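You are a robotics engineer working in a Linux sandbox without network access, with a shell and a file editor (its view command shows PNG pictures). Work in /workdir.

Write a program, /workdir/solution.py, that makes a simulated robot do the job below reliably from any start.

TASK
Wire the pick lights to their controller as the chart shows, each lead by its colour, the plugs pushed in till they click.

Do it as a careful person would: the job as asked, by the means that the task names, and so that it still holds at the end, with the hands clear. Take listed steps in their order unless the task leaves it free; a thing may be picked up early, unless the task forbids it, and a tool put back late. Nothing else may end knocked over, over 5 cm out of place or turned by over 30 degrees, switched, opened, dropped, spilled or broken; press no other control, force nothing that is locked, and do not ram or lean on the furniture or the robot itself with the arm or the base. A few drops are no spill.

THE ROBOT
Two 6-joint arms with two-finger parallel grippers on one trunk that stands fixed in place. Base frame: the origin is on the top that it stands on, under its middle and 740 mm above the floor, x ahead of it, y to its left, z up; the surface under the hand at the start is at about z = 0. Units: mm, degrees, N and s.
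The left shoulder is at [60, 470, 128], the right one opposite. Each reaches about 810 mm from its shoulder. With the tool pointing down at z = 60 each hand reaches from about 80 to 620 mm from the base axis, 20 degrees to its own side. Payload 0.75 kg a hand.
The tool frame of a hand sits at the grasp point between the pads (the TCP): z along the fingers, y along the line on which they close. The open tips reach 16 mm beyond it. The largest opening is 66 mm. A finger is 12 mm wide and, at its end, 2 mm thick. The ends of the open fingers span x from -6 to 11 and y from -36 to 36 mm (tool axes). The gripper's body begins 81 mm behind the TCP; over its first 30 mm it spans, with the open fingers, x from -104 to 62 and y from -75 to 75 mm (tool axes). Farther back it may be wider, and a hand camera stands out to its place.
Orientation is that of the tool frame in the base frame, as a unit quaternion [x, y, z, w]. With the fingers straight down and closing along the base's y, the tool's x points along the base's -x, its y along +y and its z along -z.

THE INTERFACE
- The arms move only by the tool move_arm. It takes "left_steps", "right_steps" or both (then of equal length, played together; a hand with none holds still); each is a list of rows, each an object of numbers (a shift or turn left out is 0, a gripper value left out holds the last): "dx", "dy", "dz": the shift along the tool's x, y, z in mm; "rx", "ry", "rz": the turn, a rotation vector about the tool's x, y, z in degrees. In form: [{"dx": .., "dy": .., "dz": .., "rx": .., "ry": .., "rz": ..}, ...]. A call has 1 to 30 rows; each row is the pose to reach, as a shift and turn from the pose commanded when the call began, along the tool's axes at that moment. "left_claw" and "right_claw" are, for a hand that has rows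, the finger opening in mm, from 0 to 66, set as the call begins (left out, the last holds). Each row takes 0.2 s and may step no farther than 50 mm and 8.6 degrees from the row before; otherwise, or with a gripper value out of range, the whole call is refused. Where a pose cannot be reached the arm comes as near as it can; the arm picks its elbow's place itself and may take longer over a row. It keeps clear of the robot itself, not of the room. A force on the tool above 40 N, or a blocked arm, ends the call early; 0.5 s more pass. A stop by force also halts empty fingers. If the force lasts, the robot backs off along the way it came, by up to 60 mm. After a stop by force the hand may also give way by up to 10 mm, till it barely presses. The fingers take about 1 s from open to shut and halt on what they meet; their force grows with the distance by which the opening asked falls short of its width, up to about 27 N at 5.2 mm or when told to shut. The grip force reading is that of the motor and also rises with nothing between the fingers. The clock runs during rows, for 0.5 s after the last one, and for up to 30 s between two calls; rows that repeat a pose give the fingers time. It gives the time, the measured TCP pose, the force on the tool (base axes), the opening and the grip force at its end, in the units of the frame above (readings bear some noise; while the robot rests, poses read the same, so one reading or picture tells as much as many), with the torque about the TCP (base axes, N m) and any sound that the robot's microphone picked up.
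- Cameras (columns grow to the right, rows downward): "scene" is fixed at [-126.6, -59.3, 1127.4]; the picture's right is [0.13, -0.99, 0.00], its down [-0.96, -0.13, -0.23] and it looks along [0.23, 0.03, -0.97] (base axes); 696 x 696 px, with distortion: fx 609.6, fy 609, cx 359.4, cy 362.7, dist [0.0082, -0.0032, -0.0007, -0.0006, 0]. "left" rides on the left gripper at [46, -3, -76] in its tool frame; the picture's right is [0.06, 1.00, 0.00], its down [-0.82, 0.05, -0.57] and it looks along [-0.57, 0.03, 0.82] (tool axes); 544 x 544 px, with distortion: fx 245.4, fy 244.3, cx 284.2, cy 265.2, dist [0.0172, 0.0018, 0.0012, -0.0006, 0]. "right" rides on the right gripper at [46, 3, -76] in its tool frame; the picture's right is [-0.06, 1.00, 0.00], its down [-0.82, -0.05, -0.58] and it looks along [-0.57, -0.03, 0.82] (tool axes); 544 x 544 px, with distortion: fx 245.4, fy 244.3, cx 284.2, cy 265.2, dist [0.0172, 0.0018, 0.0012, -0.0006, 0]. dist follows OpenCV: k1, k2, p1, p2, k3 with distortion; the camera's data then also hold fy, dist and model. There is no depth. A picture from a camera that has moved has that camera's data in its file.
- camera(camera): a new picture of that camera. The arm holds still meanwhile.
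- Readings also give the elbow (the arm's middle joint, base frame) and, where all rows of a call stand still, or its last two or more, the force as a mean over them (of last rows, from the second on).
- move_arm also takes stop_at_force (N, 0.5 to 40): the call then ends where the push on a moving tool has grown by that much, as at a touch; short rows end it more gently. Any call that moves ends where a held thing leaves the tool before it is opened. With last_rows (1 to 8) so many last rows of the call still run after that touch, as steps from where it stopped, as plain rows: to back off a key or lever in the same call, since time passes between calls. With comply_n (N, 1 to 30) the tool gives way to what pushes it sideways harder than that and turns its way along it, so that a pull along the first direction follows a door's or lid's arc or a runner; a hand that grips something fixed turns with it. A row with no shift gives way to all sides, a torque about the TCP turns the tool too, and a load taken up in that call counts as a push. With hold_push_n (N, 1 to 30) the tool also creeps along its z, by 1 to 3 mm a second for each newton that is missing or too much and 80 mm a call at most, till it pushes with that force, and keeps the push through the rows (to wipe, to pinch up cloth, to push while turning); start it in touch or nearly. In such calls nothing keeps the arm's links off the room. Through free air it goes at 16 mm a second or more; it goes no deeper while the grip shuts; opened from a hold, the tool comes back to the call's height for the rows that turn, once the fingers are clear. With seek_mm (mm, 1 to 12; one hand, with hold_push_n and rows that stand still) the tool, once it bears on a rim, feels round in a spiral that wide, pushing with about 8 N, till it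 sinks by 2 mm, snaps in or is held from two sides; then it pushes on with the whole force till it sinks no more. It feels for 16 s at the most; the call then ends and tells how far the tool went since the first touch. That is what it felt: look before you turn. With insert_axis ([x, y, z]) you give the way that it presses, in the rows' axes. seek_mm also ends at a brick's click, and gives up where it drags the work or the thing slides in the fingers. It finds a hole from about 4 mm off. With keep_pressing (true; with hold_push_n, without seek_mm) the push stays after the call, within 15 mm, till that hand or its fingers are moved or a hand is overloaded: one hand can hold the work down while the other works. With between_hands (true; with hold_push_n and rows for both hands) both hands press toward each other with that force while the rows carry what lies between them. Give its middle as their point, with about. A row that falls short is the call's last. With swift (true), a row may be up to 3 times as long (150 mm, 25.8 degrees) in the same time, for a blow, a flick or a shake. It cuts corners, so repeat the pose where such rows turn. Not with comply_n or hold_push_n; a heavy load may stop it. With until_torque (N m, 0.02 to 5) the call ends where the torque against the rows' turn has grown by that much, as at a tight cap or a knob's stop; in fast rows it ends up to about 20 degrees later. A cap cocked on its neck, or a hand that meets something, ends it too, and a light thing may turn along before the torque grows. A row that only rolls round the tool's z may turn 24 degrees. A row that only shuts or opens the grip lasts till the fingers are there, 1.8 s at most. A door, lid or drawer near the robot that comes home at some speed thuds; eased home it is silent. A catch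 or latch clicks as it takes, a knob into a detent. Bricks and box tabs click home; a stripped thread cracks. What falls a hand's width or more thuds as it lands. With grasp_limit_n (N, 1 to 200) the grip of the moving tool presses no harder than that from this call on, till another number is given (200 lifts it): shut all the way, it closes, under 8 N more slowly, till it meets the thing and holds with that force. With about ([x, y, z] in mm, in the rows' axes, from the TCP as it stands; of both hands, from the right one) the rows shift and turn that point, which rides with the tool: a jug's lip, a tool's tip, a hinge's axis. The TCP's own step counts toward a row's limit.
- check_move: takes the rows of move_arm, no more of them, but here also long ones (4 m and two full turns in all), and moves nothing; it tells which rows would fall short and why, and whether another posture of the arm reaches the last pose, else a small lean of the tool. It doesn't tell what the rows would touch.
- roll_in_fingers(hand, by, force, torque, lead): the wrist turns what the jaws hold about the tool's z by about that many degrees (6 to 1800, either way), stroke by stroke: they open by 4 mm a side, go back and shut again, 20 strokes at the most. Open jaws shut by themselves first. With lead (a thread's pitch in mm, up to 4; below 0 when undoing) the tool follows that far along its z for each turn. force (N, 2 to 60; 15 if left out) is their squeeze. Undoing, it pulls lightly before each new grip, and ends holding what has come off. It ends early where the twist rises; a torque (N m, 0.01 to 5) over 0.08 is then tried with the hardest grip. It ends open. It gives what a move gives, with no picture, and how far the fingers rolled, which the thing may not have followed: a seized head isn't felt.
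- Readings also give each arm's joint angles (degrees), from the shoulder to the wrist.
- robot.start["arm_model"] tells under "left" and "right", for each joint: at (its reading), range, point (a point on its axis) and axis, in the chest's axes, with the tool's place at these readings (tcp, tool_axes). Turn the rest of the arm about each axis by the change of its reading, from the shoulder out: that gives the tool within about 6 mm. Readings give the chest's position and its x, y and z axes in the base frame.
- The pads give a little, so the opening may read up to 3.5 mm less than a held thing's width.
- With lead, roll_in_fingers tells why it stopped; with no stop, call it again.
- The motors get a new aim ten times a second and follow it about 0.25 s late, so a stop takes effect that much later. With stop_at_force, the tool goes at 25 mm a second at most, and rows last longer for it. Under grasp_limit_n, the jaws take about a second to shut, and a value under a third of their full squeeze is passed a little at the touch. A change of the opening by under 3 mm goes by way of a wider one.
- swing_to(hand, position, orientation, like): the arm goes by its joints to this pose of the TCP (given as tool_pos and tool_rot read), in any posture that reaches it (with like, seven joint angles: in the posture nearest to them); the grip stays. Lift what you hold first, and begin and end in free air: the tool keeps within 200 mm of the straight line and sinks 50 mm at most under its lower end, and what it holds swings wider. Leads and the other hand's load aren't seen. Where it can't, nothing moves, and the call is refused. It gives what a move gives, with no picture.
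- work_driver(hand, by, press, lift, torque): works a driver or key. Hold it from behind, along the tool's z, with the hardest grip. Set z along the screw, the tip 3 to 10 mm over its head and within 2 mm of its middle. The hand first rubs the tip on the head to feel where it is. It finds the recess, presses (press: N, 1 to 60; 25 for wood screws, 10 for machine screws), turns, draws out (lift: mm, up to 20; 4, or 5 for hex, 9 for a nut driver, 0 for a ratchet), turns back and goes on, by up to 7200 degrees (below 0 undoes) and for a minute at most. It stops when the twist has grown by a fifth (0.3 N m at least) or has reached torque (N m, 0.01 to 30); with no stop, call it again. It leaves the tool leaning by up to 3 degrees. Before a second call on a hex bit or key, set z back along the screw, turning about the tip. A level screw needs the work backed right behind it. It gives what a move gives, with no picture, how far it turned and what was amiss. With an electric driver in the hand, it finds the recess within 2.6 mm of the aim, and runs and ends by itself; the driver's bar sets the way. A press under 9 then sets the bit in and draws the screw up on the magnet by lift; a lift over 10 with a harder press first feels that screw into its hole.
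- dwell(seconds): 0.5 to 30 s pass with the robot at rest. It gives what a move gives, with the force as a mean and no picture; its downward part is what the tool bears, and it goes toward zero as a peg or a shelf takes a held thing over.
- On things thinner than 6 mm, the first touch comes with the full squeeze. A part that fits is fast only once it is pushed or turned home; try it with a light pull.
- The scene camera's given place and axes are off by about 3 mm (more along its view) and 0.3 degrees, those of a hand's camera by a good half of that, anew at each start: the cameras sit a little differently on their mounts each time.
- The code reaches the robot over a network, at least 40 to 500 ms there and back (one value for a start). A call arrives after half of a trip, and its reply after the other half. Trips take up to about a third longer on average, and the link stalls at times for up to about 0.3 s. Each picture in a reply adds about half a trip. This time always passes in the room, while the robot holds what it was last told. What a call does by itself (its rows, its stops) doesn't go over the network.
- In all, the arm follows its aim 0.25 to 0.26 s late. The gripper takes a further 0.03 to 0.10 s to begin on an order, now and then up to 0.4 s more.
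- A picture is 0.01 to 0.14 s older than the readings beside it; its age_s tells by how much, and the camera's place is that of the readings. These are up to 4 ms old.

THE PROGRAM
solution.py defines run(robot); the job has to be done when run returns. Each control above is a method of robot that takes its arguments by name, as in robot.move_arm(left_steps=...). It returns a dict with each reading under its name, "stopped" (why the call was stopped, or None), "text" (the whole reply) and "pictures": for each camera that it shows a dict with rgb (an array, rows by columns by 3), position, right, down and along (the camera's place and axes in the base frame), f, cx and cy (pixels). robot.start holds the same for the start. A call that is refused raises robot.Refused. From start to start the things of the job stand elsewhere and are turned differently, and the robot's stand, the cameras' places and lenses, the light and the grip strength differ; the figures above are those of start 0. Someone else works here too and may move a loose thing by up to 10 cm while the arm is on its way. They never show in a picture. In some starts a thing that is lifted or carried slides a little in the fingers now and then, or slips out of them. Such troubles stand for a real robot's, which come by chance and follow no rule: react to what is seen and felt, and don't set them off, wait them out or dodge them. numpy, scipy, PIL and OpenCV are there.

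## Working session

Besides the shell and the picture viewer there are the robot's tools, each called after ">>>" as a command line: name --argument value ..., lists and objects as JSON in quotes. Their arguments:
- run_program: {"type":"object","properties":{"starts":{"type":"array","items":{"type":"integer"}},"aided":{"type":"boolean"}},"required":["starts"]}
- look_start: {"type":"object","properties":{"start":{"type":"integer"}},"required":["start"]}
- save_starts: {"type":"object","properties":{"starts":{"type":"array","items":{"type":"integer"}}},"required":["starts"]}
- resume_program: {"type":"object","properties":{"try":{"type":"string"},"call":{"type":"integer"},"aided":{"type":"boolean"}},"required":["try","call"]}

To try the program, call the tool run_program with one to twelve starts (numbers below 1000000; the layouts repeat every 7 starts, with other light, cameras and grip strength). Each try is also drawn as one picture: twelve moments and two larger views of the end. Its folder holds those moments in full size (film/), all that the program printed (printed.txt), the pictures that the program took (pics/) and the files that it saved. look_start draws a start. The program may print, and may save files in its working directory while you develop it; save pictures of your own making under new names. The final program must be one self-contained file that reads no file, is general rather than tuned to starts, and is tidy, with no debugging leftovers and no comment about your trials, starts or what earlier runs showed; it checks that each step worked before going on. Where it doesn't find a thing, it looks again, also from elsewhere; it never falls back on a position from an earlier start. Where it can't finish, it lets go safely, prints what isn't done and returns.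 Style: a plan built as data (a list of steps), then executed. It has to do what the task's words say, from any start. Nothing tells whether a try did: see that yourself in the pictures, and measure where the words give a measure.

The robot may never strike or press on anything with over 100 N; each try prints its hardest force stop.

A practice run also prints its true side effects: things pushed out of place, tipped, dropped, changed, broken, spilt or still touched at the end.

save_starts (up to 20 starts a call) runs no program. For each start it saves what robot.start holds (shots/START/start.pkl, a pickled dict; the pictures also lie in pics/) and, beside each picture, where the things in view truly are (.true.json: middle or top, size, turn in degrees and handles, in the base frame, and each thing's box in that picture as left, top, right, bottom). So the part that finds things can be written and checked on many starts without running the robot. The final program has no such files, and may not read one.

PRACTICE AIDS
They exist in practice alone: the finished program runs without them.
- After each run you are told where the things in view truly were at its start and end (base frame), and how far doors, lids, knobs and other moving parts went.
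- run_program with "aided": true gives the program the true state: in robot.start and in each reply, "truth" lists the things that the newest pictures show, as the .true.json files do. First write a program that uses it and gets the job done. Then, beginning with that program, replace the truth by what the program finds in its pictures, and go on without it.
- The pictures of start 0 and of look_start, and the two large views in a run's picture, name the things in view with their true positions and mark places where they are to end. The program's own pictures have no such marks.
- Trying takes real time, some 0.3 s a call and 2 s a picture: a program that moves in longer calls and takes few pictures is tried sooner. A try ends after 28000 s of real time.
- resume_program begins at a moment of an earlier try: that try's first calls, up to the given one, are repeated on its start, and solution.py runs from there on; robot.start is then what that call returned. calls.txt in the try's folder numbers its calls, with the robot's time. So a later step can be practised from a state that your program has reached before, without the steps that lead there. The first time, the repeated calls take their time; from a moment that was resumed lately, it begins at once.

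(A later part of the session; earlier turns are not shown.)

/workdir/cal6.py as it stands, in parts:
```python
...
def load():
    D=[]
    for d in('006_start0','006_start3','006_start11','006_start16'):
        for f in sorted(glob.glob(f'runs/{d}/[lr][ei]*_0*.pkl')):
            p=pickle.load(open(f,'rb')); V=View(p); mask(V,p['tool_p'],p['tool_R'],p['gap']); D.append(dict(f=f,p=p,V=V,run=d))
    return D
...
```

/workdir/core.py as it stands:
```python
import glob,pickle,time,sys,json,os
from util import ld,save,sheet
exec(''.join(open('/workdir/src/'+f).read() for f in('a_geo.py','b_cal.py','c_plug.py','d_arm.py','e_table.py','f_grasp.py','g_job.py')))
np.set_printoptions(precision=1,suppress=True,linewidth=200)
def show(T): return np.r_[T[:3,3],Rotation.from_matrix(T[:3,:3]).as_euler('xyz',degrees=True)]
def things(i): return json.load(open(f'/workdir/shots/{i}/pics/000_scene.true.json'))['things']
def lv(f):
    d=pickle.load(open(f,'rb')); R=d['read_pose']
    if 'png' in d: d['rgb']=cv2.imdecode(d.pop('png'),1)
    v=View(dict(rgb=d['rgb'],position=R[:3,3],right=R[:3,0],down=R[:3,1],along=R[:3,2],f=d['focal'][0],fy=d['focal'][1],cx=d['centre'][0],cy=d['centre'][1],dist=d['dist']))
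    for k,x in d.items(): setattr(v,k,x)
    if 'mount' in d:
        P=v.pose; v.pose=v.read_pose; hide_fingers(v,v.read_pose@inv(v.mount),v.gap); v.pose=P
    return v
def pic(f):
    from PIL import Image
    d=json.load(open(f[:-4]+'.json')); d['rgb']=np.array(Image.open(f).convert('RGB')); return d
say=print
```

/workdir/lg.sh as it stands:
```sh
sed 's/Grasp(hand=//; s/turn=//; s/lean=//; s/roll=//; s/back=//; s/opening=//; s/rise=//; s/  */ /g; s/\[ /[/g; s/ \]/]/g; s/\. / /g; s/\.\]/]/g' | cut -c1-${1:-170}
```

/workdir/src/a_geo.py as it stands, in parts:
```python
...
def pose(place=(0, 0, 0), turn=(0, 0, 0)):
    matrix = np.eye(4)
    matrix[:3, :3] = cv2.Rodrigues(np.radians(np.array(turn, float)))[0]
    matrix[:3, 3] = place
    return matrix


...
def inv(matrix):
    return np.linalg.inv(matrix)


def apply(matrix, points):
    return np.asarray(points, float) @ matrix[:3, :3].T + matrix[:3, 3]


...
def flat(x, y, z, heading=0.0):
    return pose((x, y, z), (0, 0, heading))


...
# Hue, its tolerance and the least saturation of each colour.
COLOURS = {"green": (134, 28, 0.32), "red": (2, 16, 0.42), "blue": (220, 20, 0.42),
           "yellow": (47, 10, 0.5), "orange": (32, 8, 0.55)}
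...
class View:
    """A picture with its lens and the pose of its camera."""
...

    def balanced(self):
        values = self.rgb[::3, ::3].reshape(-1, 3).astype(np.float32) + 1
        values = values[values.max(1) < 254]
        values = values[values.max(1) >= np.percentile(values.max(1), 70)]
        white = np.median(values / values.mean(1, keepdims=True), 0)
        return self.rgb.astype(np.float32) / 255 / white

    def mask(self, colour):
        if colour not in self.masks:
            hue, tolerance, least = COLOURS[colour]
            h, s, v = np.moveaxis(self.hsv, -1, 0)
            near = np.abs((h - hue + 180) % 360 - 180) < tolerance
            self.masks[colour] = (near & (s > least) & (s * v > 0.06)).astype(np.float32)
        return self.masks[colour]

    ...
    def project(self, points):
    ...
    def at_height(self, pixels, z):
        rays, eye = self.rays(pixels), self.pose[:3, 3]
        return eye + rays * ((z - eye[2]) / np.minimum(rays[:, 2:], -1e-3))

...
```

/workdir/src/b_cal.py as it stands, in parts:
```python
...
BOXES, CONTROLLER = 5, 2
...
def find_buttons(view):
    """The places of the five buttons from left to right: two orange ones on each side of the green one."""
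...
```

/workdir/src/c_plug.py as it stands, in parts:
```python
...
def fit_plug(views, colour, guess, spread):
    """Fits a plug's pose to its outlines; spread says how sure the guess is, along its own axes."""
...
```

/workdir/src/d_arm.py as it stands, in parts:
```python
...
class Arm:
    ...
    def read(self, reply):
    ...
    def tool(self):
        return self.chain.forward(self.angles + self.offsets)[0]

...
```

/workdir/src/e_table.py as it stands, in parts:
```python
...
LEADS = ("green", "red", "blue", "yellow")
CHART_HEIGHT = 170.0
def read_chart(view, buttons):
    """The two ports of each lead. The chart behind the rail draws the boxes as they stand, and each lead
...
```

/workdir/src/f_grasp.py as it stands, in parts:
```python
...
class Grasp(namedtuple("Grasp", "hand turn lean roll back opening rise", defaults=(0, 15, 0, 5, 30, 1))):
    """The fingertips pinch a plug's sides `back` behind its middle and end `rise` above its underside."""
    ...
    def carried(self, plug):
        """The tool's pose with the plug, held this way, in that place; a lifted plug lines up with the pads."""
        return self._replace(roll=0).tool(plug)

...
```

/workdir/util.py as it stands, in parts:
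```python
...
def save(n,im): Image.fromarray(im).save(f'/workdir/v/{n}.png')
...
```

```bash
cd /workdir; cp -r src src_bak_0750; cat > t19.py <<'E'
from core import *
out=pickle.load(open('inhand.pkl','rb'))
old=View.balanced
def new(self):
    values = self.rgb[::3, ::3].reshape(-1, 3).astype(np.float32)
    values = values[values.max(1) < 254]
    values = values[np.argsort(values.sum(1))]
    dark, bright = (np.median(part, 0) for part in (values[:len(values) // 8], values[-len(values) // 4:]))
    return (dark.mean() + (self.rgb - dark) * (bright - dark).mean() / (bright - dark)).clip(0) / 255
from collections import defaultdict
G=defaultdict(list)
for d,n,col,share in out[::3]+[o for o in out if '122' in o[0]]:
    r=[]
    for fn,gr in((old,(134,28,0.32)),(new,(130,36,0.32))):
        View.balanced=fn; COLOURS['green']=gr
        v=lv(f'{d}/v{n:03d}.pkl')
        P=flat(0,0,0); ih=inv(Grasp(v.hand).carried(P))@P
        fit=fit_plug([v],col,v.tool@ih,(4,3,4,2,8,3))
        tip=v.project(apply(v.tool,[[4,0,10]]))[0].round().astype(int)
        p=v.hsv[tip[1]-8:tip[1]+22,tip[0]-9:tip[0]+10].reshape(-1,3).copy()
        hue=COLOURS[col][0]; p[:,0]=(p[:,0]-hue+180)%360-180+hue
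        r+=[100*fit.share,*np.percentile(p[:,0],[3,97]),100*np.percentile(p[:,1],3),100*np.percentile(p[:,1]*p[:,2],3)]
    G[('122' in d and v.hand=='left'),col].append(r)
for k in sorted(G): print(k,len(G[k]),'med',np.median(G[k],0),'\n      p5',np.percentile(G[k],5,0))
# scene pictures
for fn,gr in((old,(134,28,0.32)),(new,(130,36,0.32))):
    View.balanced=fn; COLOURS['green']=gr; bad=[]; B=[]
    for d in sorted(os.listdir('shots'),key=int):
        v=View(pic(f'shots/{d}/pics/000_scene.png')); b=find_buttons(v); w=None if b is None else read_chart(v,b)
        if w!={'green':(1,2),'red':(3,4),'blue':(5,6),'yellow':(7,8)}: bad.append((d,b is None,w))
    print(bad)
E
time python3 t19.py
```

```text
(False, 'blue') 90 med [ 69.6 218.7 221.3  59.6  15.9  69.6 218.7 221.   60.8  16.4] 
      p5 [ 26.4 217.3 220.3  50.7  10.9  29.2 217.2 220.   50.9  11.7]
(False, 'green') 73 med [ 71.4 128.  133.4  44.7   8.9  71.4 129.4 134.1  44.8   8.9] 
      p5 [ 58.9 124.4 130.8  41.5   7.4  60.  126.9 132.5  41.3   7.2]
(False, 'red') 59 med [67.9  1.8  4.4 64.6 17.8 69.6  1.   3.5 63.3 16.8] 
      p5 [44.3  0.7  3.2 58.9 14.2 50.5  0.   2.5 58.6 13.7]
(False, 'yellow') 84 med [60.7 44.3 46.2 76.8 26.4 64.3 44.3 46.3 76.  25.8] 
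      p5 [48.5 43.4 45.4 71.3 21.3 47.2 43.5 45.4 69.7 20.8]
(True, 'blue') 7 med [ 57.1 222.6 226.1  53.   13.   66.1 218.9 221.1  60.4  16.7] 
      p5 [ 53.6 222.4 225.3  45.1   9.2  55.4 218.  220.2  55.   13.2]
(True, 'green') 29 med [ 25.  100.9 120.5  43.1  10.7  67.9 123.8 136.9  43.7   9.8] 
      p5 [ 12.5  91.2 111.1  37.7   9.9  60.4 115.6 132.6  40.7   8.4]
(True, 'red') 4 med [58.9  4.7  9.5 70.4 24.2 67.9 -0.2  3.8 62.4 19.5] 
      p5 [52.9  4.7  9.4 68.3 21.4 67.9 -0.5  3.5 60.1 16.7]
[('4', True, None), ('12', True, None), ('14', True, None), ('15', False, None), ('16', True, None), ('111', False, None), ('126', True, None), ('128', True, None), ('1005', False, None), ('1009', False, None), ('1014', False, None), ('1016', False, None), ('1017', False, None), ('1021', False, None), ('1022', True, None), ('1036', False, None), ('1039', True, None), ('1040', False, None), ('1041', True, None), ('1042', True, None), ('1045', False, None), ('1050', False, None), ('1053', True, None), ('1061', False, None), ('1064', False, None), ('1071', False, None), ('1075', False, None), ('1080', True, None), ('1083', True, None), ('1085', False, None), ('1091', True, None), ('1092', False, None), ('1098', True, None)]
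[('4', True, None), ('12', True, None), ('13', False, None), ('14', True, None), ('15', False, None), ('16', True, None), ('111', False, None), ('126', True, None), ('128', True, None), ('1005', False, None), ('1009', False, None), ('1014', False, None), ('1016', False, None), ('1017', False, None), ('1021', False, None), ('1022', True, None), ('1036', False, None), ('1039', True, None), ('1040', False, None), ('1041', True, None), ('1042', True, None), ('1045', False, None), ('1050', False, None), ('1053', True, None), ('1061', False, None), ('1064', False, None), ('1071', False, None), ('1075', False, None), ('1080', True, None), ('1083', True, None), ('1085', False, None), ('1091', True, None), ('1092', False, None), ('1098', True, None)]
real	0m49.745s
user	0m49.060s
sys	0m1.514s
```

```bash
cd /workdir; python3 - <<'E'
import re
p='/workdir/src/a_geo.py'; s=open(p).read()
a=s.index('    def balanced(self):'); b=s.index('    def mask(self, colour):')
s=s[:a]+'''    def balanced(self):
        """The picture without its colour cast: most of its dark and of its bright parts are grey."""
        values = self.rgb[::3, ::3].reshape(-1, 3).astype(np.float32)
        values = values[values.max(1) < 254]
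        values = values[np.argsort(values.sum(1))]
        dark, bright = (np.median(part, 0) for part in (values[:len(values) // 8], values[-len(values) // 4:]))
        span = np.maximum(bright - dark, 1)
        return (dark.mean() + (self.rgb - dark) * span.mean() / span).clip(0) / 255

'''+s[b:]
s=s.replace('"green": (134, 28, 0.32)','"green": (130, 34, 0.32)')
open(p,'w').write(s)
E
cat > t20.py <<'E'
from core import *
ims=[]
for d in '13 1005 1009 1014 1016 1017 1021 1022 1036 1039 1040 1041 1042 1045 1050 1053 1061 1064 1071 1075 1080 1083 1085 1091 1092 1098 12 14'.split():
    im=cv2.resize(pic(f'shots/{d}/pics/000_scene.png')['rgb'][60:330,60:620],None,fx=.6,fy=.6,interpolation=cv2.INTER_AREA).copy(); cv2.putText(im,d,(5,20),0,0.6,(255,0,255),2); ims.append(im)
save('s',np.vstack([np.hstack(ims[i:i+4]) for i in range(0,28,4)]))
E
python3 t20.py
```

```text
(no output)
```

View /workdir/v/s.png

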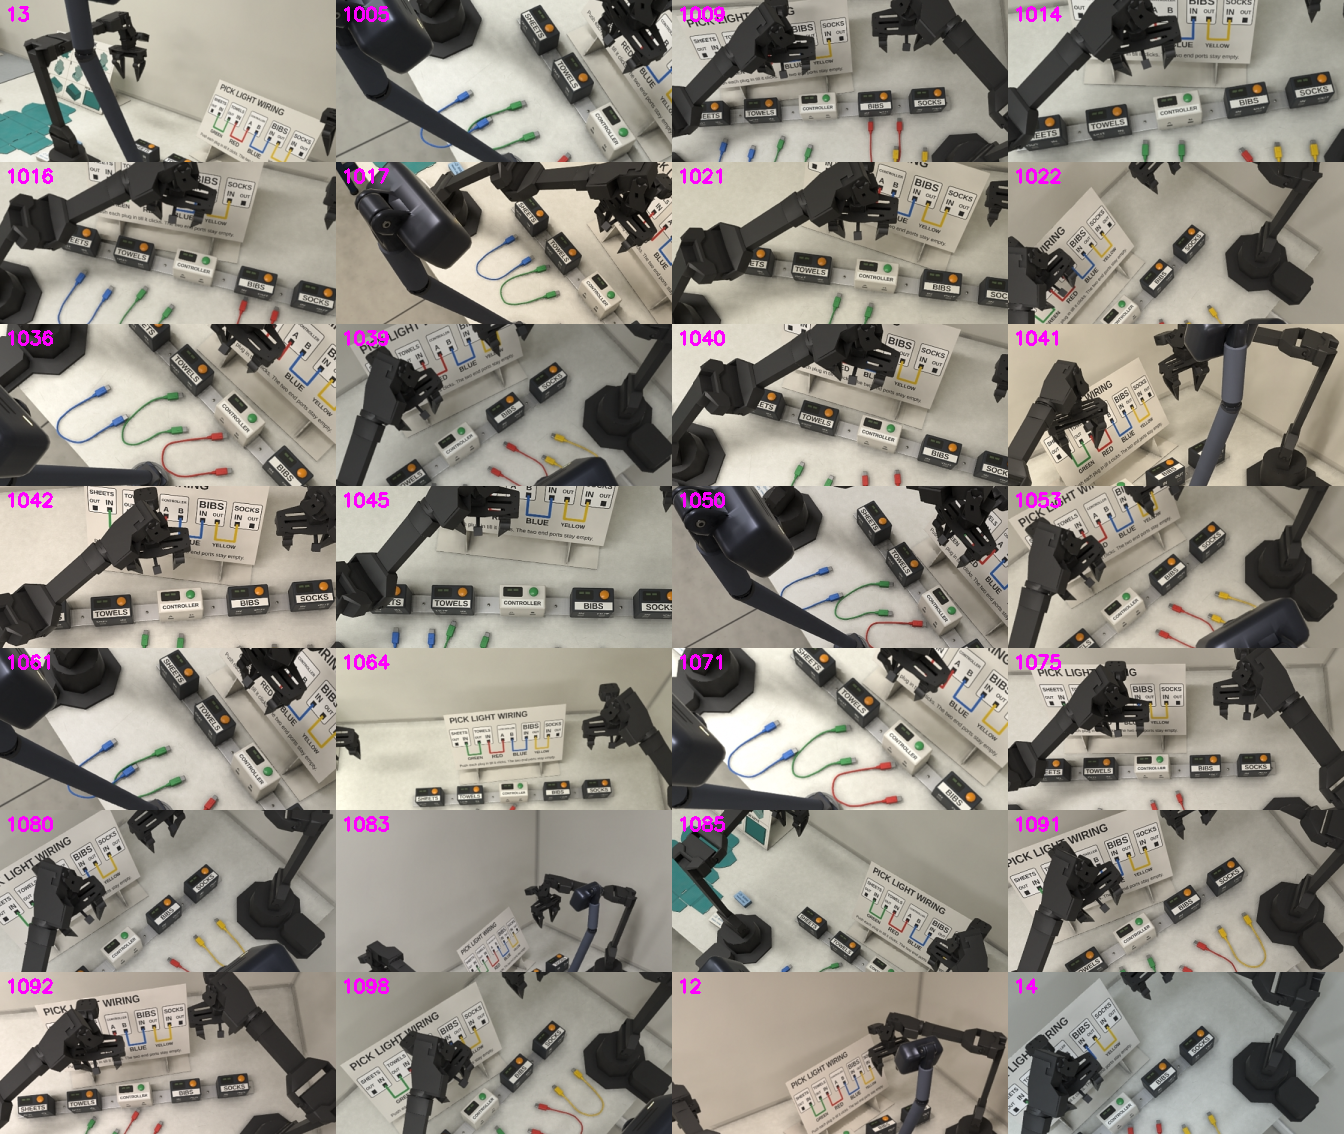

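```bash
cd /workdir; cat > t20.py <<'E'
from core import *
ims=[]
for d in '13 1064 1083 1085 12 1041'.split():
    p=pic(f'shots/{d}/pics/000_scene.png'); v=View(p); im=p['rgb'].copy(); b=find_buttons(v)
    print(d,v.pose[:3,3],v.focal,None if b is None else b.ravel())
    if b is not None:
        for colour in LEADS:
            pixels = np.argwhere(v.mask(colour) * v.free)[:, ::-1]
            points = v.at_height(pixels, CHART_HEIGHT)[:, :2] - b[CONTROLLER]
            points = points[(np.abs(points - (230, 0)) < (200, 400)).all(1)]
            print('   ',colour,len(points),np.median(points,0))
    im=cv2.resize(im,(600,600),interpolation=cv2.INTER_AREA)
    cv2.putText(im,d,(5,20),0,0.6,(255,0,255),2); ims.append(im)
save('s',np.vstack([np.hstack(ims[i:i+3]) for i in range(0,6,3)]))
E
python3 t20.py 2>&1 | grep -v -i warn
```

```text
13 [-511.7 -449.8  752.2] [587.5 586.9] [ 270.5  278.9  271.5  119.1  274.5  -48.5  272.1 -218.7  272.4 -378. ]
    green 6 [ 96.6 107. ]
    red 76 [88.3 39.7]
    blue 103 [ 81.8 -41.9]
    yellow 133 [  70.4 -120.1]
1064 [-155.2  -11.6 1106.3] [477.  476.5] [ 277.7  277.5  277.6  117.6  278.5  -52.3  277.6 -221.9  276.8 -381.1]
    green 5 [ 97.1 141.1]
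    red 65 [119.2  73.7]
    blue 37 [134.2 -27.4]
    yellow 17 [110.4 -64.3]
1083 [-1084.6  1347.8  1563.6] [958.1 957.2] None
1085 [-131.2 -219.8 1094.5] [536.3 535.8] [ 271.2  269.8  271.6  111.7  273.5  -55.9  273.9 -224.9  274.4 -383.4]
    green 69 [107.9 142.7]
    red 146 [112.1  69.1]
    blue 139 [117.9 -12.6]
    yellow 3 [ 113.2 -113.1]
12 [-925.7  691.1 1423.3] [914.  913.1] None
1041 [-647.1  521.6 1024.7] [885.7 884.8] None
```

View /workdir/v/s.png

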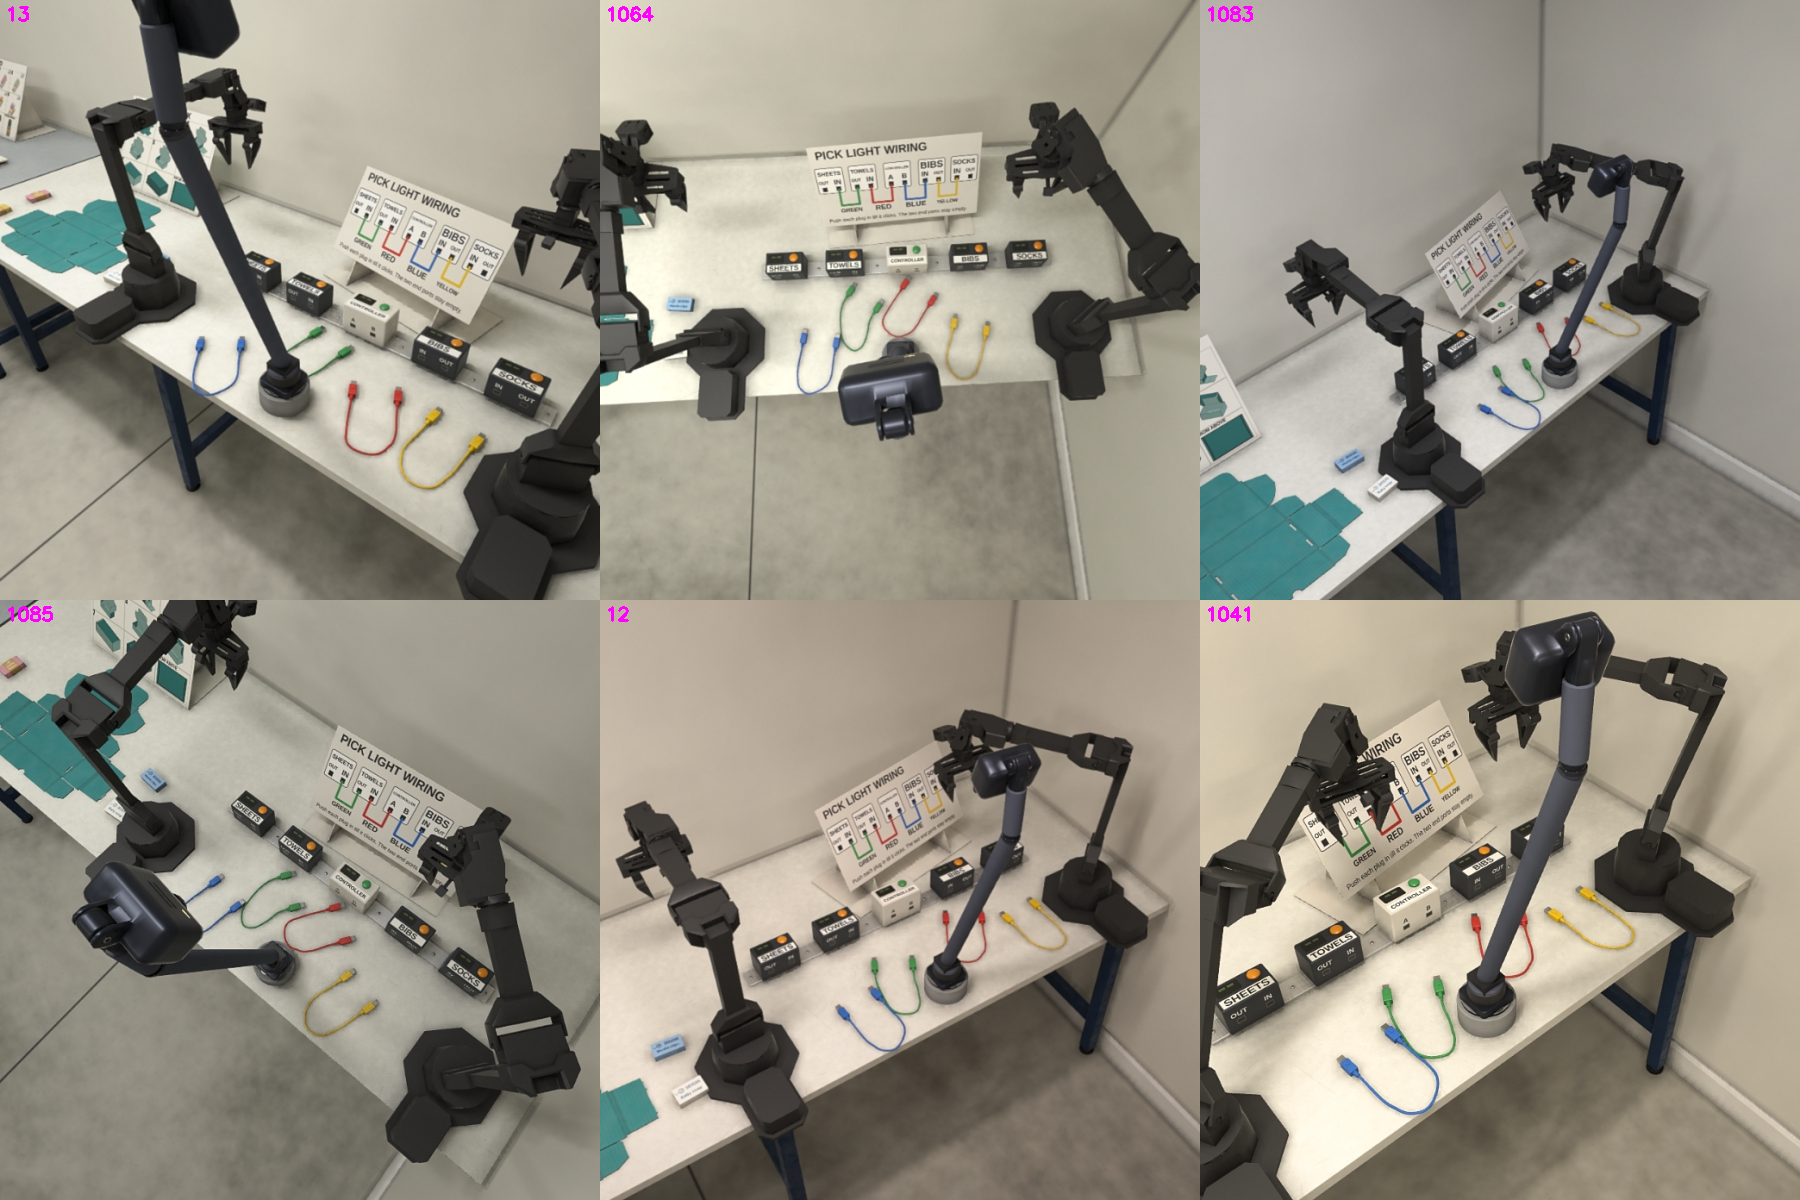

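```bash
cd /workdir; head -40 runs/020_start105/log.txt | sh lg.sh 150; grep -n -E "^\{|^left|^right|missed" runs/020_start1{05,11,17,18,19}/log.txt | sh lg.sh 190; python3 - <<'E'
import json
for t in json.load(open('/workdir/shots/0/pics/000_scene.true.json'))['things']: print(str(t)[:160])
E
```

```text
STEP park the left hand
2 l park [331 76 251] err [2.5 -2.7 -16.8 2.1 1.4 0] F [7 -9 4] gap 66.0
5 l travel<travel [250 430 225] err [-4.2 1.7 1.9 -1 -0.3 -0] F [4 -2 2] gap 66.0
STEP park the right hand
7 r travel<travel [250 -430 225] err [-0.9 -0.7 -0.3 0.5 -0.5 0.1] F [3 1 2] gap 66.1
STEP find the chart and the boxes
11 l travel<travel [250 170 370] err [1.9 -0.7 -1.8 0.1 0.2 -0] F [-2 4 -5] gap 66.0
 view 0
{'green': (1, 2), 'red': (3, 4), 'blue': (5, 6), 'yellow': (7, 8)} [227.8 -10.1 0 -0.2 324.7 165.9 0 -157.5 -303.8]
STEP measure the boxes with the right hand
14 l travel<travel [250 430 225] err [-1.8 -1.3 0.2 -0.7 -0.2 0.1] F [4 -2 3] gap 66.0
17 r travel<travel [157 -314 100] err [2.1 0.2 -1.7 -6.4 3.5 -0.1] F [1 0 3] gap 66.1
 view 1
19 r travel<travel [167 -259 70] err [-0.3 -1.5 -0.2 -0.4 -0.1 -0.1] F [1 -2 2] gap 66.1
 view 2
23 r travel<travel [152 -227 70] err [1.4 1.5 1.6 0.2 -0.1 -0.6] F [0 1 2] gap 66.1
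 view 3
26 r travel<travel [188 -203 58] err [-0.6 0.4 0.2 -0.1 0.2 0.5] F [1 0 3] gap 66.1
 view 4
29 r travel<travel [163 -105 75] err [0.6 0.5 0.4 -0 0.1 -0.3] F [-1 -4 0] gap 66.1
 view 5
32 r travel<travel [179 -34 60] err [1.4 -1 -1.4 -0 -0.1 0.1] F [-0 -0 3] gap 66.1
 view 6
35 r travel<travel [163 -12 71] err [0.2 -0.1 -0.8 -0.5 0.3 -0.3] F [-1 -2 2] gap 66.1
 view 7
 missed [(0, (-70, 0, 100), 0, 8, 0), (0, (-60, -55, 70), 25, 22, 12)]
39 r travel<travel [163 -365 101] err [-2 1.5 -1.6 -10 11.1 0] F [1 4 0] gap 66.1
 view 8
41 r travel<travel [173 -311 70] err [1.3 0 -1.8 -0.4 0 0.1] F [0 -1 2] gap 66.1
 view 9
 missed []
right [0.5 0.3 0.4 -4.1 0.4 -0.6 -0.4 -0.8 -2.2 -0.2 -0.2 -0.1] [237.6 -37 0.1 -0.8 324.7 165.9 0 -169.9 -330]
44 r travel<travel [135 -175 205] err [-0.3 0.4 0.8 -0.1 -0.2 0] F [-0 -4 -2] gap 66.1
 view 10
46 r look_at_table [135 -175 205] err [2.1 -0.2 0.7 0.4 -0.2 0] F [-2 -3 -2] gap 66.1
 view 11
STEP measure the boxes with the left hand
50 r travel<travel [250 -430 225] err [-2.4 -1 -0.1 0.6 0.5 -0.1] F [-1 1 -2] gap 66.1
52 l travel<travel [172 289 100] err [0.2 2 -1.7 0.6 0.3 -0.1] F [1 0 2] gap 66.0
 view 12
runs/020_start105/log.txt:9:{'green': (1, 2), 'red': (3, 4), 'blue': (5, 6), 'yellow': (7, 8)} [227.8 -10.1 0 -0.2 324.7 165.9 0 -157.5 -303.8]
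runs/020_start105/log.txt:26: missed [(0, (-70, 0, 100), 0, 8, 0), (0, (-60, -55, 70), 25, 22, 12)]
runs/020_start105/log.txt:31: missed []
runs/020_start105/log.txt:32:right [0.5 0.3 0.4 -4.1 0.4 -0.6 -0.4 -0.8 -2.2 -0.2 -0.2 -0.1] [237.6 -37 0.1 -0.8 324.7 165.9 0 -169.9 -330]
runs/020_start105/log.txt:53: missed [(1, (-50, 0, 58), 0, 15, 0)]
runs/020_start105/log.txt:56: missed [(1, (-50, 0, 58), 0, 15, 0)]
runs/020_start105/log.txt:57:left [0.3 0 -0.4 0.4 -1.4 -0.5 -1.8 -0.1 2.2 -0.1 -0.1 0] [235.9 -33.9 1.1 -0.5 329.7 162 0 -169.9 -330.1]
runs/020_start105/log.txt:453: missed [(1, (-50, 0, 58), 0, 15, 0)]
runs/020_start105/log.txt:456: missed [(1, (-50, 0, 58), 0, 15, 0)]
runs/020_start105/log.txt:457:left [0.4 0 -0.3 0.3 -1.5 -0.4 -1.5 0.5 1.9 -0.1 -0.1 -0.1] [235.9 -33.3 1.2 -0.5 329.6 161.6 0 -169.9 -330.2]
runs/020_start105/log.txt:605: missed [(1, (-50, 0, 58), 0, 15, 0)]
runs/020_start105/log.txt:608: missed [(1, (-50, 0, 58), 0, 15, 0)]
runs/020_start105/log.txt:609:left [0.4 -0 -0.2 0.3 -1.6 -0.4 -1.5 0.6 2.1 -0.1 -0.1 -0] [235.9 -33.1 0.9 -0.5 329.7 161.7 0 -169.9 -330.3]
runs/020_start105/log.txt:757: missed [(1, (-50, 0, 58), 0, 15, 0)]
runs/020_start105/log.txt:760: missed [(1, (-50, 0, 58), 0, 15, 0)]
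runs/020_start105/log.txt:761:left [0.4 -0 -0.1 0.3 -1.6 -0.3 -1.5 0.5 2.2 -0.1 -0.1 -0] [235.9 -33 0.5 -0.5 329.8 161.7 0 -170 -330.3]
runs/020_start105/log.txt:909: missed [(1, (-75, 60, 70), -28, 0, 14), (1, (-50, 0, 58), 0, 15, 0)]
runs/020_start105/log.txt:914: missed [(1, (-50, 0, 58), 0, 15, 0)]
runs/020_start105/log.txt:915:left [0.4 -0 -0.1 0.3 -1.6 -0.3 -1.6 0.4 2.3 -0.1 -0.1 -0] [235.9 -33 0.4 -0.5 329.9 161.8 0 -170 -330.3]
runs/020_start105/log.txt:1063: missed [(1, (-50, 0, 58), 0, 15, 0)]
runs/020_start105/log.txt:1066: missed [(1, (-50, 0, 58), 0, 15, 0)]
runs/020_start105/log.txt:1067:left [0.4 -0 -0 0.3 -1.7 -0.3 -1.6 0.5 2.2 -0.2 -0.1 -0] [235.9 -32.9 0.4 -0.5 329.9 161.7 0 -170 -330.3]
runs/020_start105/log.txt:1215: missed [(1, (-75, 60, 70), -28, 0, 14), (1, (-50, 0, 58), 0, 15, 0), (2, (-60, 0, 60), 0, 10, 0)]
runs/020_start105/log.txt:1222: missed [(1, (-50, 0, 58), 0, 15, 0)]
runs/020_start105/log.txt:1223:left [0.4 -0 -0 0.3 -1.7 -0.3 -1.7 0.5 2.3 -0.2 -0.1 -0] [235.8 -32.9 0.2 -0.5 329.9 161.8 0 -170 -330.4]
runs/020_start105/log.txt:1371: missed [(1, (-75, 60, 70), -28, 0, 14), (1, (-50, 0, 58), 0, 15, 0)]
runs/020_start105/log.txt:1376: missed [(1, (-50, 0, 58), 0, 15, 0)]
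runs/020_start105/log.txt:1377:left [0.4 -0 0 0.3 -1.7 -0.3 -1.7 0.4 2.4 -0.2 -0.1 0] [235.8 -32.9 -0 -0.5 330 161.8 0 -170 -330.4]
runs/020_start105/log.txt:1425: missed [(1, (-50, 0, 58), 0, 15, 0)]
runs/020_start111/log.txt:9:{'green': (1, 2), 'red': (3, 4), 'blue': (5, 6), 'yellow': (7, 8)} [240.9 6.6 0 -3.8 319.2 159.9 0 -146 -275.9]
runs/020_start111/log.txt:26: missed [(0, (-70, 0, 100), 0, 8, 0), (0, (-60, -55, 70), 25, 22, 12), (1, (-75, 60, 70), -28, 0, 14), (1, (-50, 0, 58), 0, 15, 0)]
runs/020_start111/log.txt:35: missed [(0, (-70, 0, 100), 0, 8, 0), (0, (-60, -55, 70), 25, 22, 12)]
runs/020_start111/log.txt:36:right [-0.6 0.3 -0.3 0.5 0.1 0.5 -1.1 0.3 0.7 -0.1 0.1 0.1] [237.2 -29.1 1 -0.4 319.2 159.9 0 -169.6 -291.2]
runs/020_start111/log.txt:55: missed [(0, (-70, 0, 100), 0, 8, 0), (0, (-60, -55, 70), 25, 22, 12)]
runs/020_start111/log.txt:60: missed [(0, (-70, 0, 100), 0, 8, 0), (0, (-60, -55, 70), 25, 22, 12)]
runs/020_start111/log.txt:61:right [-0.6 0.3 -0.3 0.5 0 0.4 -1.1 0.3 0.9 -0.1 0.1 0.1] [237.3 -29.2 1.2 -0.4 319.2 159.9 0 -169.7 -291.2]
runs/020_start111/log.txt:80: missed [(0, (-70, 0, 100), 0, 8, 0), (0, (-60, -55, 70), 25, 22, 12)]
runs/020_start111/log.txt:85: missed [(0, (-70, 0, 100), 0, 8, 0), (0, (-60, -55, 70), 25, 22, 12)]
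runs/020_start111/log.txt:86:right [-0.6 0.2 -0.2 0.6 0.1 0.4 -1.1 0.3 0.9 -0.2 0.1 0.1] [237.2 -29.4 1.3 -0.4 319.2 159.9 0 -169.7 -291.2]
runs/020_start111/log.txt:107: missed []
runs/020_start111/log.txt:108: missed []
runs/020_start111/log.txt:109:left [-0.7 -0.8 0.1 3.9 -1.5 2.9 -0.1 1.3 2.2 0.1 -0.1 -0.1] [237.2 -32.1 0.1 -0.4 330.5 170.3 0 -169.8 -291.2]
runs/020_start117/log.txt:11:{'green': (1, 2), 'red': (3, 4), 'blue': (5, 6), 'yellow': (7, 8)} [252.2 -21.3 0 3.6 321.9 165.5 0 -159.8 -308.8]
runs/020_start117/log.txt:28: missed [(0, (-70, 0, 100), 0, 8, 0), (0, (-60, -55, 70), 25, 22, 12)]
runs/020_start117/log.txt:33: missed [(0, (-70, 0, 100), 0, 8, 0), (0, (-60, -55, 70), 25, 22, 12)]
runs/020_start117/log.txt:34:right [0.8 0.2 0 -2.7 -1.6 2.9 0.6 1.2 -1.9 0.1 -0.1 -0] [240.9 -31.9 -0.1 -0.1 321.9 165.5 0 -169.7 -316.1]
runs/020_start117/log.txt:53: missed [(0, (-70, 0, 100), 0, 8, 0), (0, (-60, -55, 70), 25, 22, 12)]
runs/020_start117/log.txt:58: missed [(0, (-70, 0, 100), 0, 8, 0), (0, (-60, -55, 70), 25, 22, 12)]
runs/020_start117/log.txt:59:right [0.8 0.2 -0.1 -2.7 -1.6 2.9 0.6 1.3 -2.2 0.1 -0.1 -0] [240.8 -31.5 0.5 -0.1 321.9 165.5 0 -169.9 -316.2]
runs/020_start117/log.txt:78: missed [(0, (-70, 0, 100), 0, 8, 0), (0, (-60, -55, 70), 25, 22, 12)]
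runs/020_start117/log.txt:83: missed [(0, (-70, 0, 100), 0, 8, 0), (0, (-60, -55, 70), 25, 22, 12)]
runs/020_start117/log.txt:84:right [0.8 0.2 -0.1 -2.7 -1.6 2.9 0.8 1.2 -2.2 0.1 -0.1 -0.1] [240.8 -31.3 0.6 -0.1 321.9 165.5 0 -169.9 -316.3]
runs/020_start117/log.txt:105: missed []
runs/020_start117/log.txt:106: missed []
runs/020_start117/log.txt:107:left [-1 0.3 -0.1 2.2 -0.1 -3.9 1.7 1.9 -5.8 -0.1 -0 -0] [238.4 -31.3 -0.8 0.2 330 170 0 -170 -316.4]
runs/020_start118/log.txt:6:{'green': (1, 2), 'red': (3, 4), 'blue': (5, 6), 'yellow': (7, 8)} [226.7 -34.8 0 -0.2 329.8 170.5 0 -168.5 -328.2]
runs/020_start118/log.txt:22: missed []
runs/020_start118/log.txt:23: missed []
runs/020_start118/log.txt:24:right [-0 0.1 0 0.7 0.2 0.6 0.3 -0.1 -0.8 -0.2 0 0] [232.1 -28.6 -0.2 0.2 329.8 170.5 0 -170 -330.2]
runs/020_start118/log.txt:45: missed []
runs/020_start118/log.txt:46: missed []
runs/020_start118/log.txt:47:left [-0.7 -0.7 -0 3.9 -1.5 2.8 0.6 0.2 3.5 0.1 -0.3 -0.3] [236.8 -32.8 0.3 -0.4 330.6 170.4 0 -169.7 -329.8]
runs/020_start119/log.txt:8:{'green': (1, 2), 'red': (3, 4), 'blue': (5, 6), 'yellow': (7, 8)} [230.1 -12.9 0 -0.2 324.7 166 0 -157.8 -304.3]
runs/020_start119/log.txt:25: missed []
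runs/020_start119/log.txt:26: missed []
runs/020_start119/log.txt:27:right [0.5 0.4 0.2 -4.3 0.6 -0.5 -0 0.5 -0.6 -0.3 0 0] [238.6 -36.5 0.7 -0.8 324.7 166 0 -170 -330.1]
runs/020_start119/log.txt:48: missed []
runs/020_start119/log.txt:49: missed []
runs/020_start119/log.txt:50:left [0.4 0 -0.2 0.3 -1.7 -0.4 0.3 -0.5 -0.1 -0.2 0.1 0] [236.7 -33.9 0.8 -0.5 329.7 169.5 0 -170.1 -330.2]
{'name': 'red lead', 'centre': [108.0, -5.0, 3.0], 'corners': [[189.0, -8.0, 7.0], [94.0, 46.0, 2.0], [59.0, -3.0, 2.0], [137.0, -81.0, 7.0]], 'top_z': 7.0, 'bo
{'name': 'red plug', 'centre': [208.0, -21.0, 7.0], 'size': [16.0, 13.0, 51.0], 'yaw': -125.0, 'tilt': 90, 'foot_top_z': [0.0, 13.0], 'box': [355, 314, 377, 336
{'name': 'red plug', 'centre': [156.0, -95.0, 7.0], 'size': [16.0, 13.0, 51.0], 'yaw': -125.0, 'tilt': 90, 'foot_top_z': [0.0, 13.0], 'box': [390, 344, 411, 367
{'name': 'green lead', 'centre': [88.0, 129.0, 3.0], 'corners': [[177.0, 144.0, 7.0], [52.0, 154.0, 2.0], [28.0, 116.0, 2.0], [125.0, 71.0, 7.0]], 'top_z': 7.0,
{'name': 'green plug', 'centre': [196.0, 131.0, 7.0], 'size': [16.0, 13.0, 51.0], 'yaw': -125.0, 'tilt': 90, 'foot_top_z': [0.0, 13.0], 'box': [275, 309, 297, 3
{'name': 'green plug', 'centre': [145.0, 57.0, 7.0], 'size': [16.0, 13.0, 51.0], 'yaw': -125.0, 'tilt': 90, 'foot_top_z': [0.0, 13.0], 'box': [309, 340, 331, 36
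{'name': 'blue lead', 'centre': [-29.0, 234.0, 3.0], 'corners': [[46.0, 265.0, 7.0], [-67.0, 271.0, 2.0], [-68.0, 209.0, 2.0], [28.0, 177.0, 7.0]], 'top_z': 7.0
{'name': 'blue plug', 'centre': [69.0, 261.0, 7.0], 'size': [16.0, 13.0, 51.0], 'yaw': -101.0, 'tilt': 90, 'foot_top_z': [0.0, 13.0], 'box': [200, 364, 215, 390
{'name': 'blue plug', 'centre': [51.0, 173.0, 7.0], 'size': [16.0, 13.0, 51.0], 'yaw': -101.0, 'tilt': 90, 'foot_top_z': [0.0, 13.0], 'box': [245, 378, 260, 405
{'name': 'yellow lead', 'centre': [-12.0, -167.0, 3.0], 'corners': [[66.0, -143.0, 7.0], [-39.0, -128.0, 2.0], [-63.0, -182.0, 2.0], [41.0, -229.0, 7.0]], 'top_
{'name': 'yellow plug', 'centre': [89.0, -150.0, 7.0], 'size': [16.0, 13.0, 51.0], 'yaw': -106.0, 'tilt': 90, 'foot_top_z': [0.0, 13.0], 'box': [418, 382, 433, 
{'name': 'yellow plug', 'centre': [63.0, -236.0, 7.0], 'size': [16.0, 13.0, 51.0], 'yaw': -106.0, 'tilt': 90, 'foot_top_z': [0.0, 13.0], 'box': [463, 401, 478, 
{'name': 'clip box', 'centre': [180.0, 600.0, 9.0], 'size': [66.0, 36.0, 17.0], 'yaw': -95.0, 'tilt': 0, 'foot_top_z': [0.0, 17.0], 'box': [23, 284, 65, 311]}
{'name': 'wiring chart', 'centre': [434.0, -16.0, 131.0], 'size': [420.0, 190.0, 262.0], 'yaw': -87.0, 'tilt': 0, 'foot_top_z': [0.0, 262.0], 'box': [254, 107, 
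{'name': 'soap box', 'centre': [50.0, 600.0, 9.0], 'size': [64.0, 40.0, 18.0], 'yaw': -86.0, 'tilt': 0, 'foot_top_z': [0.0, 18.0], 'box': [5, 350, 43, 374]}
```

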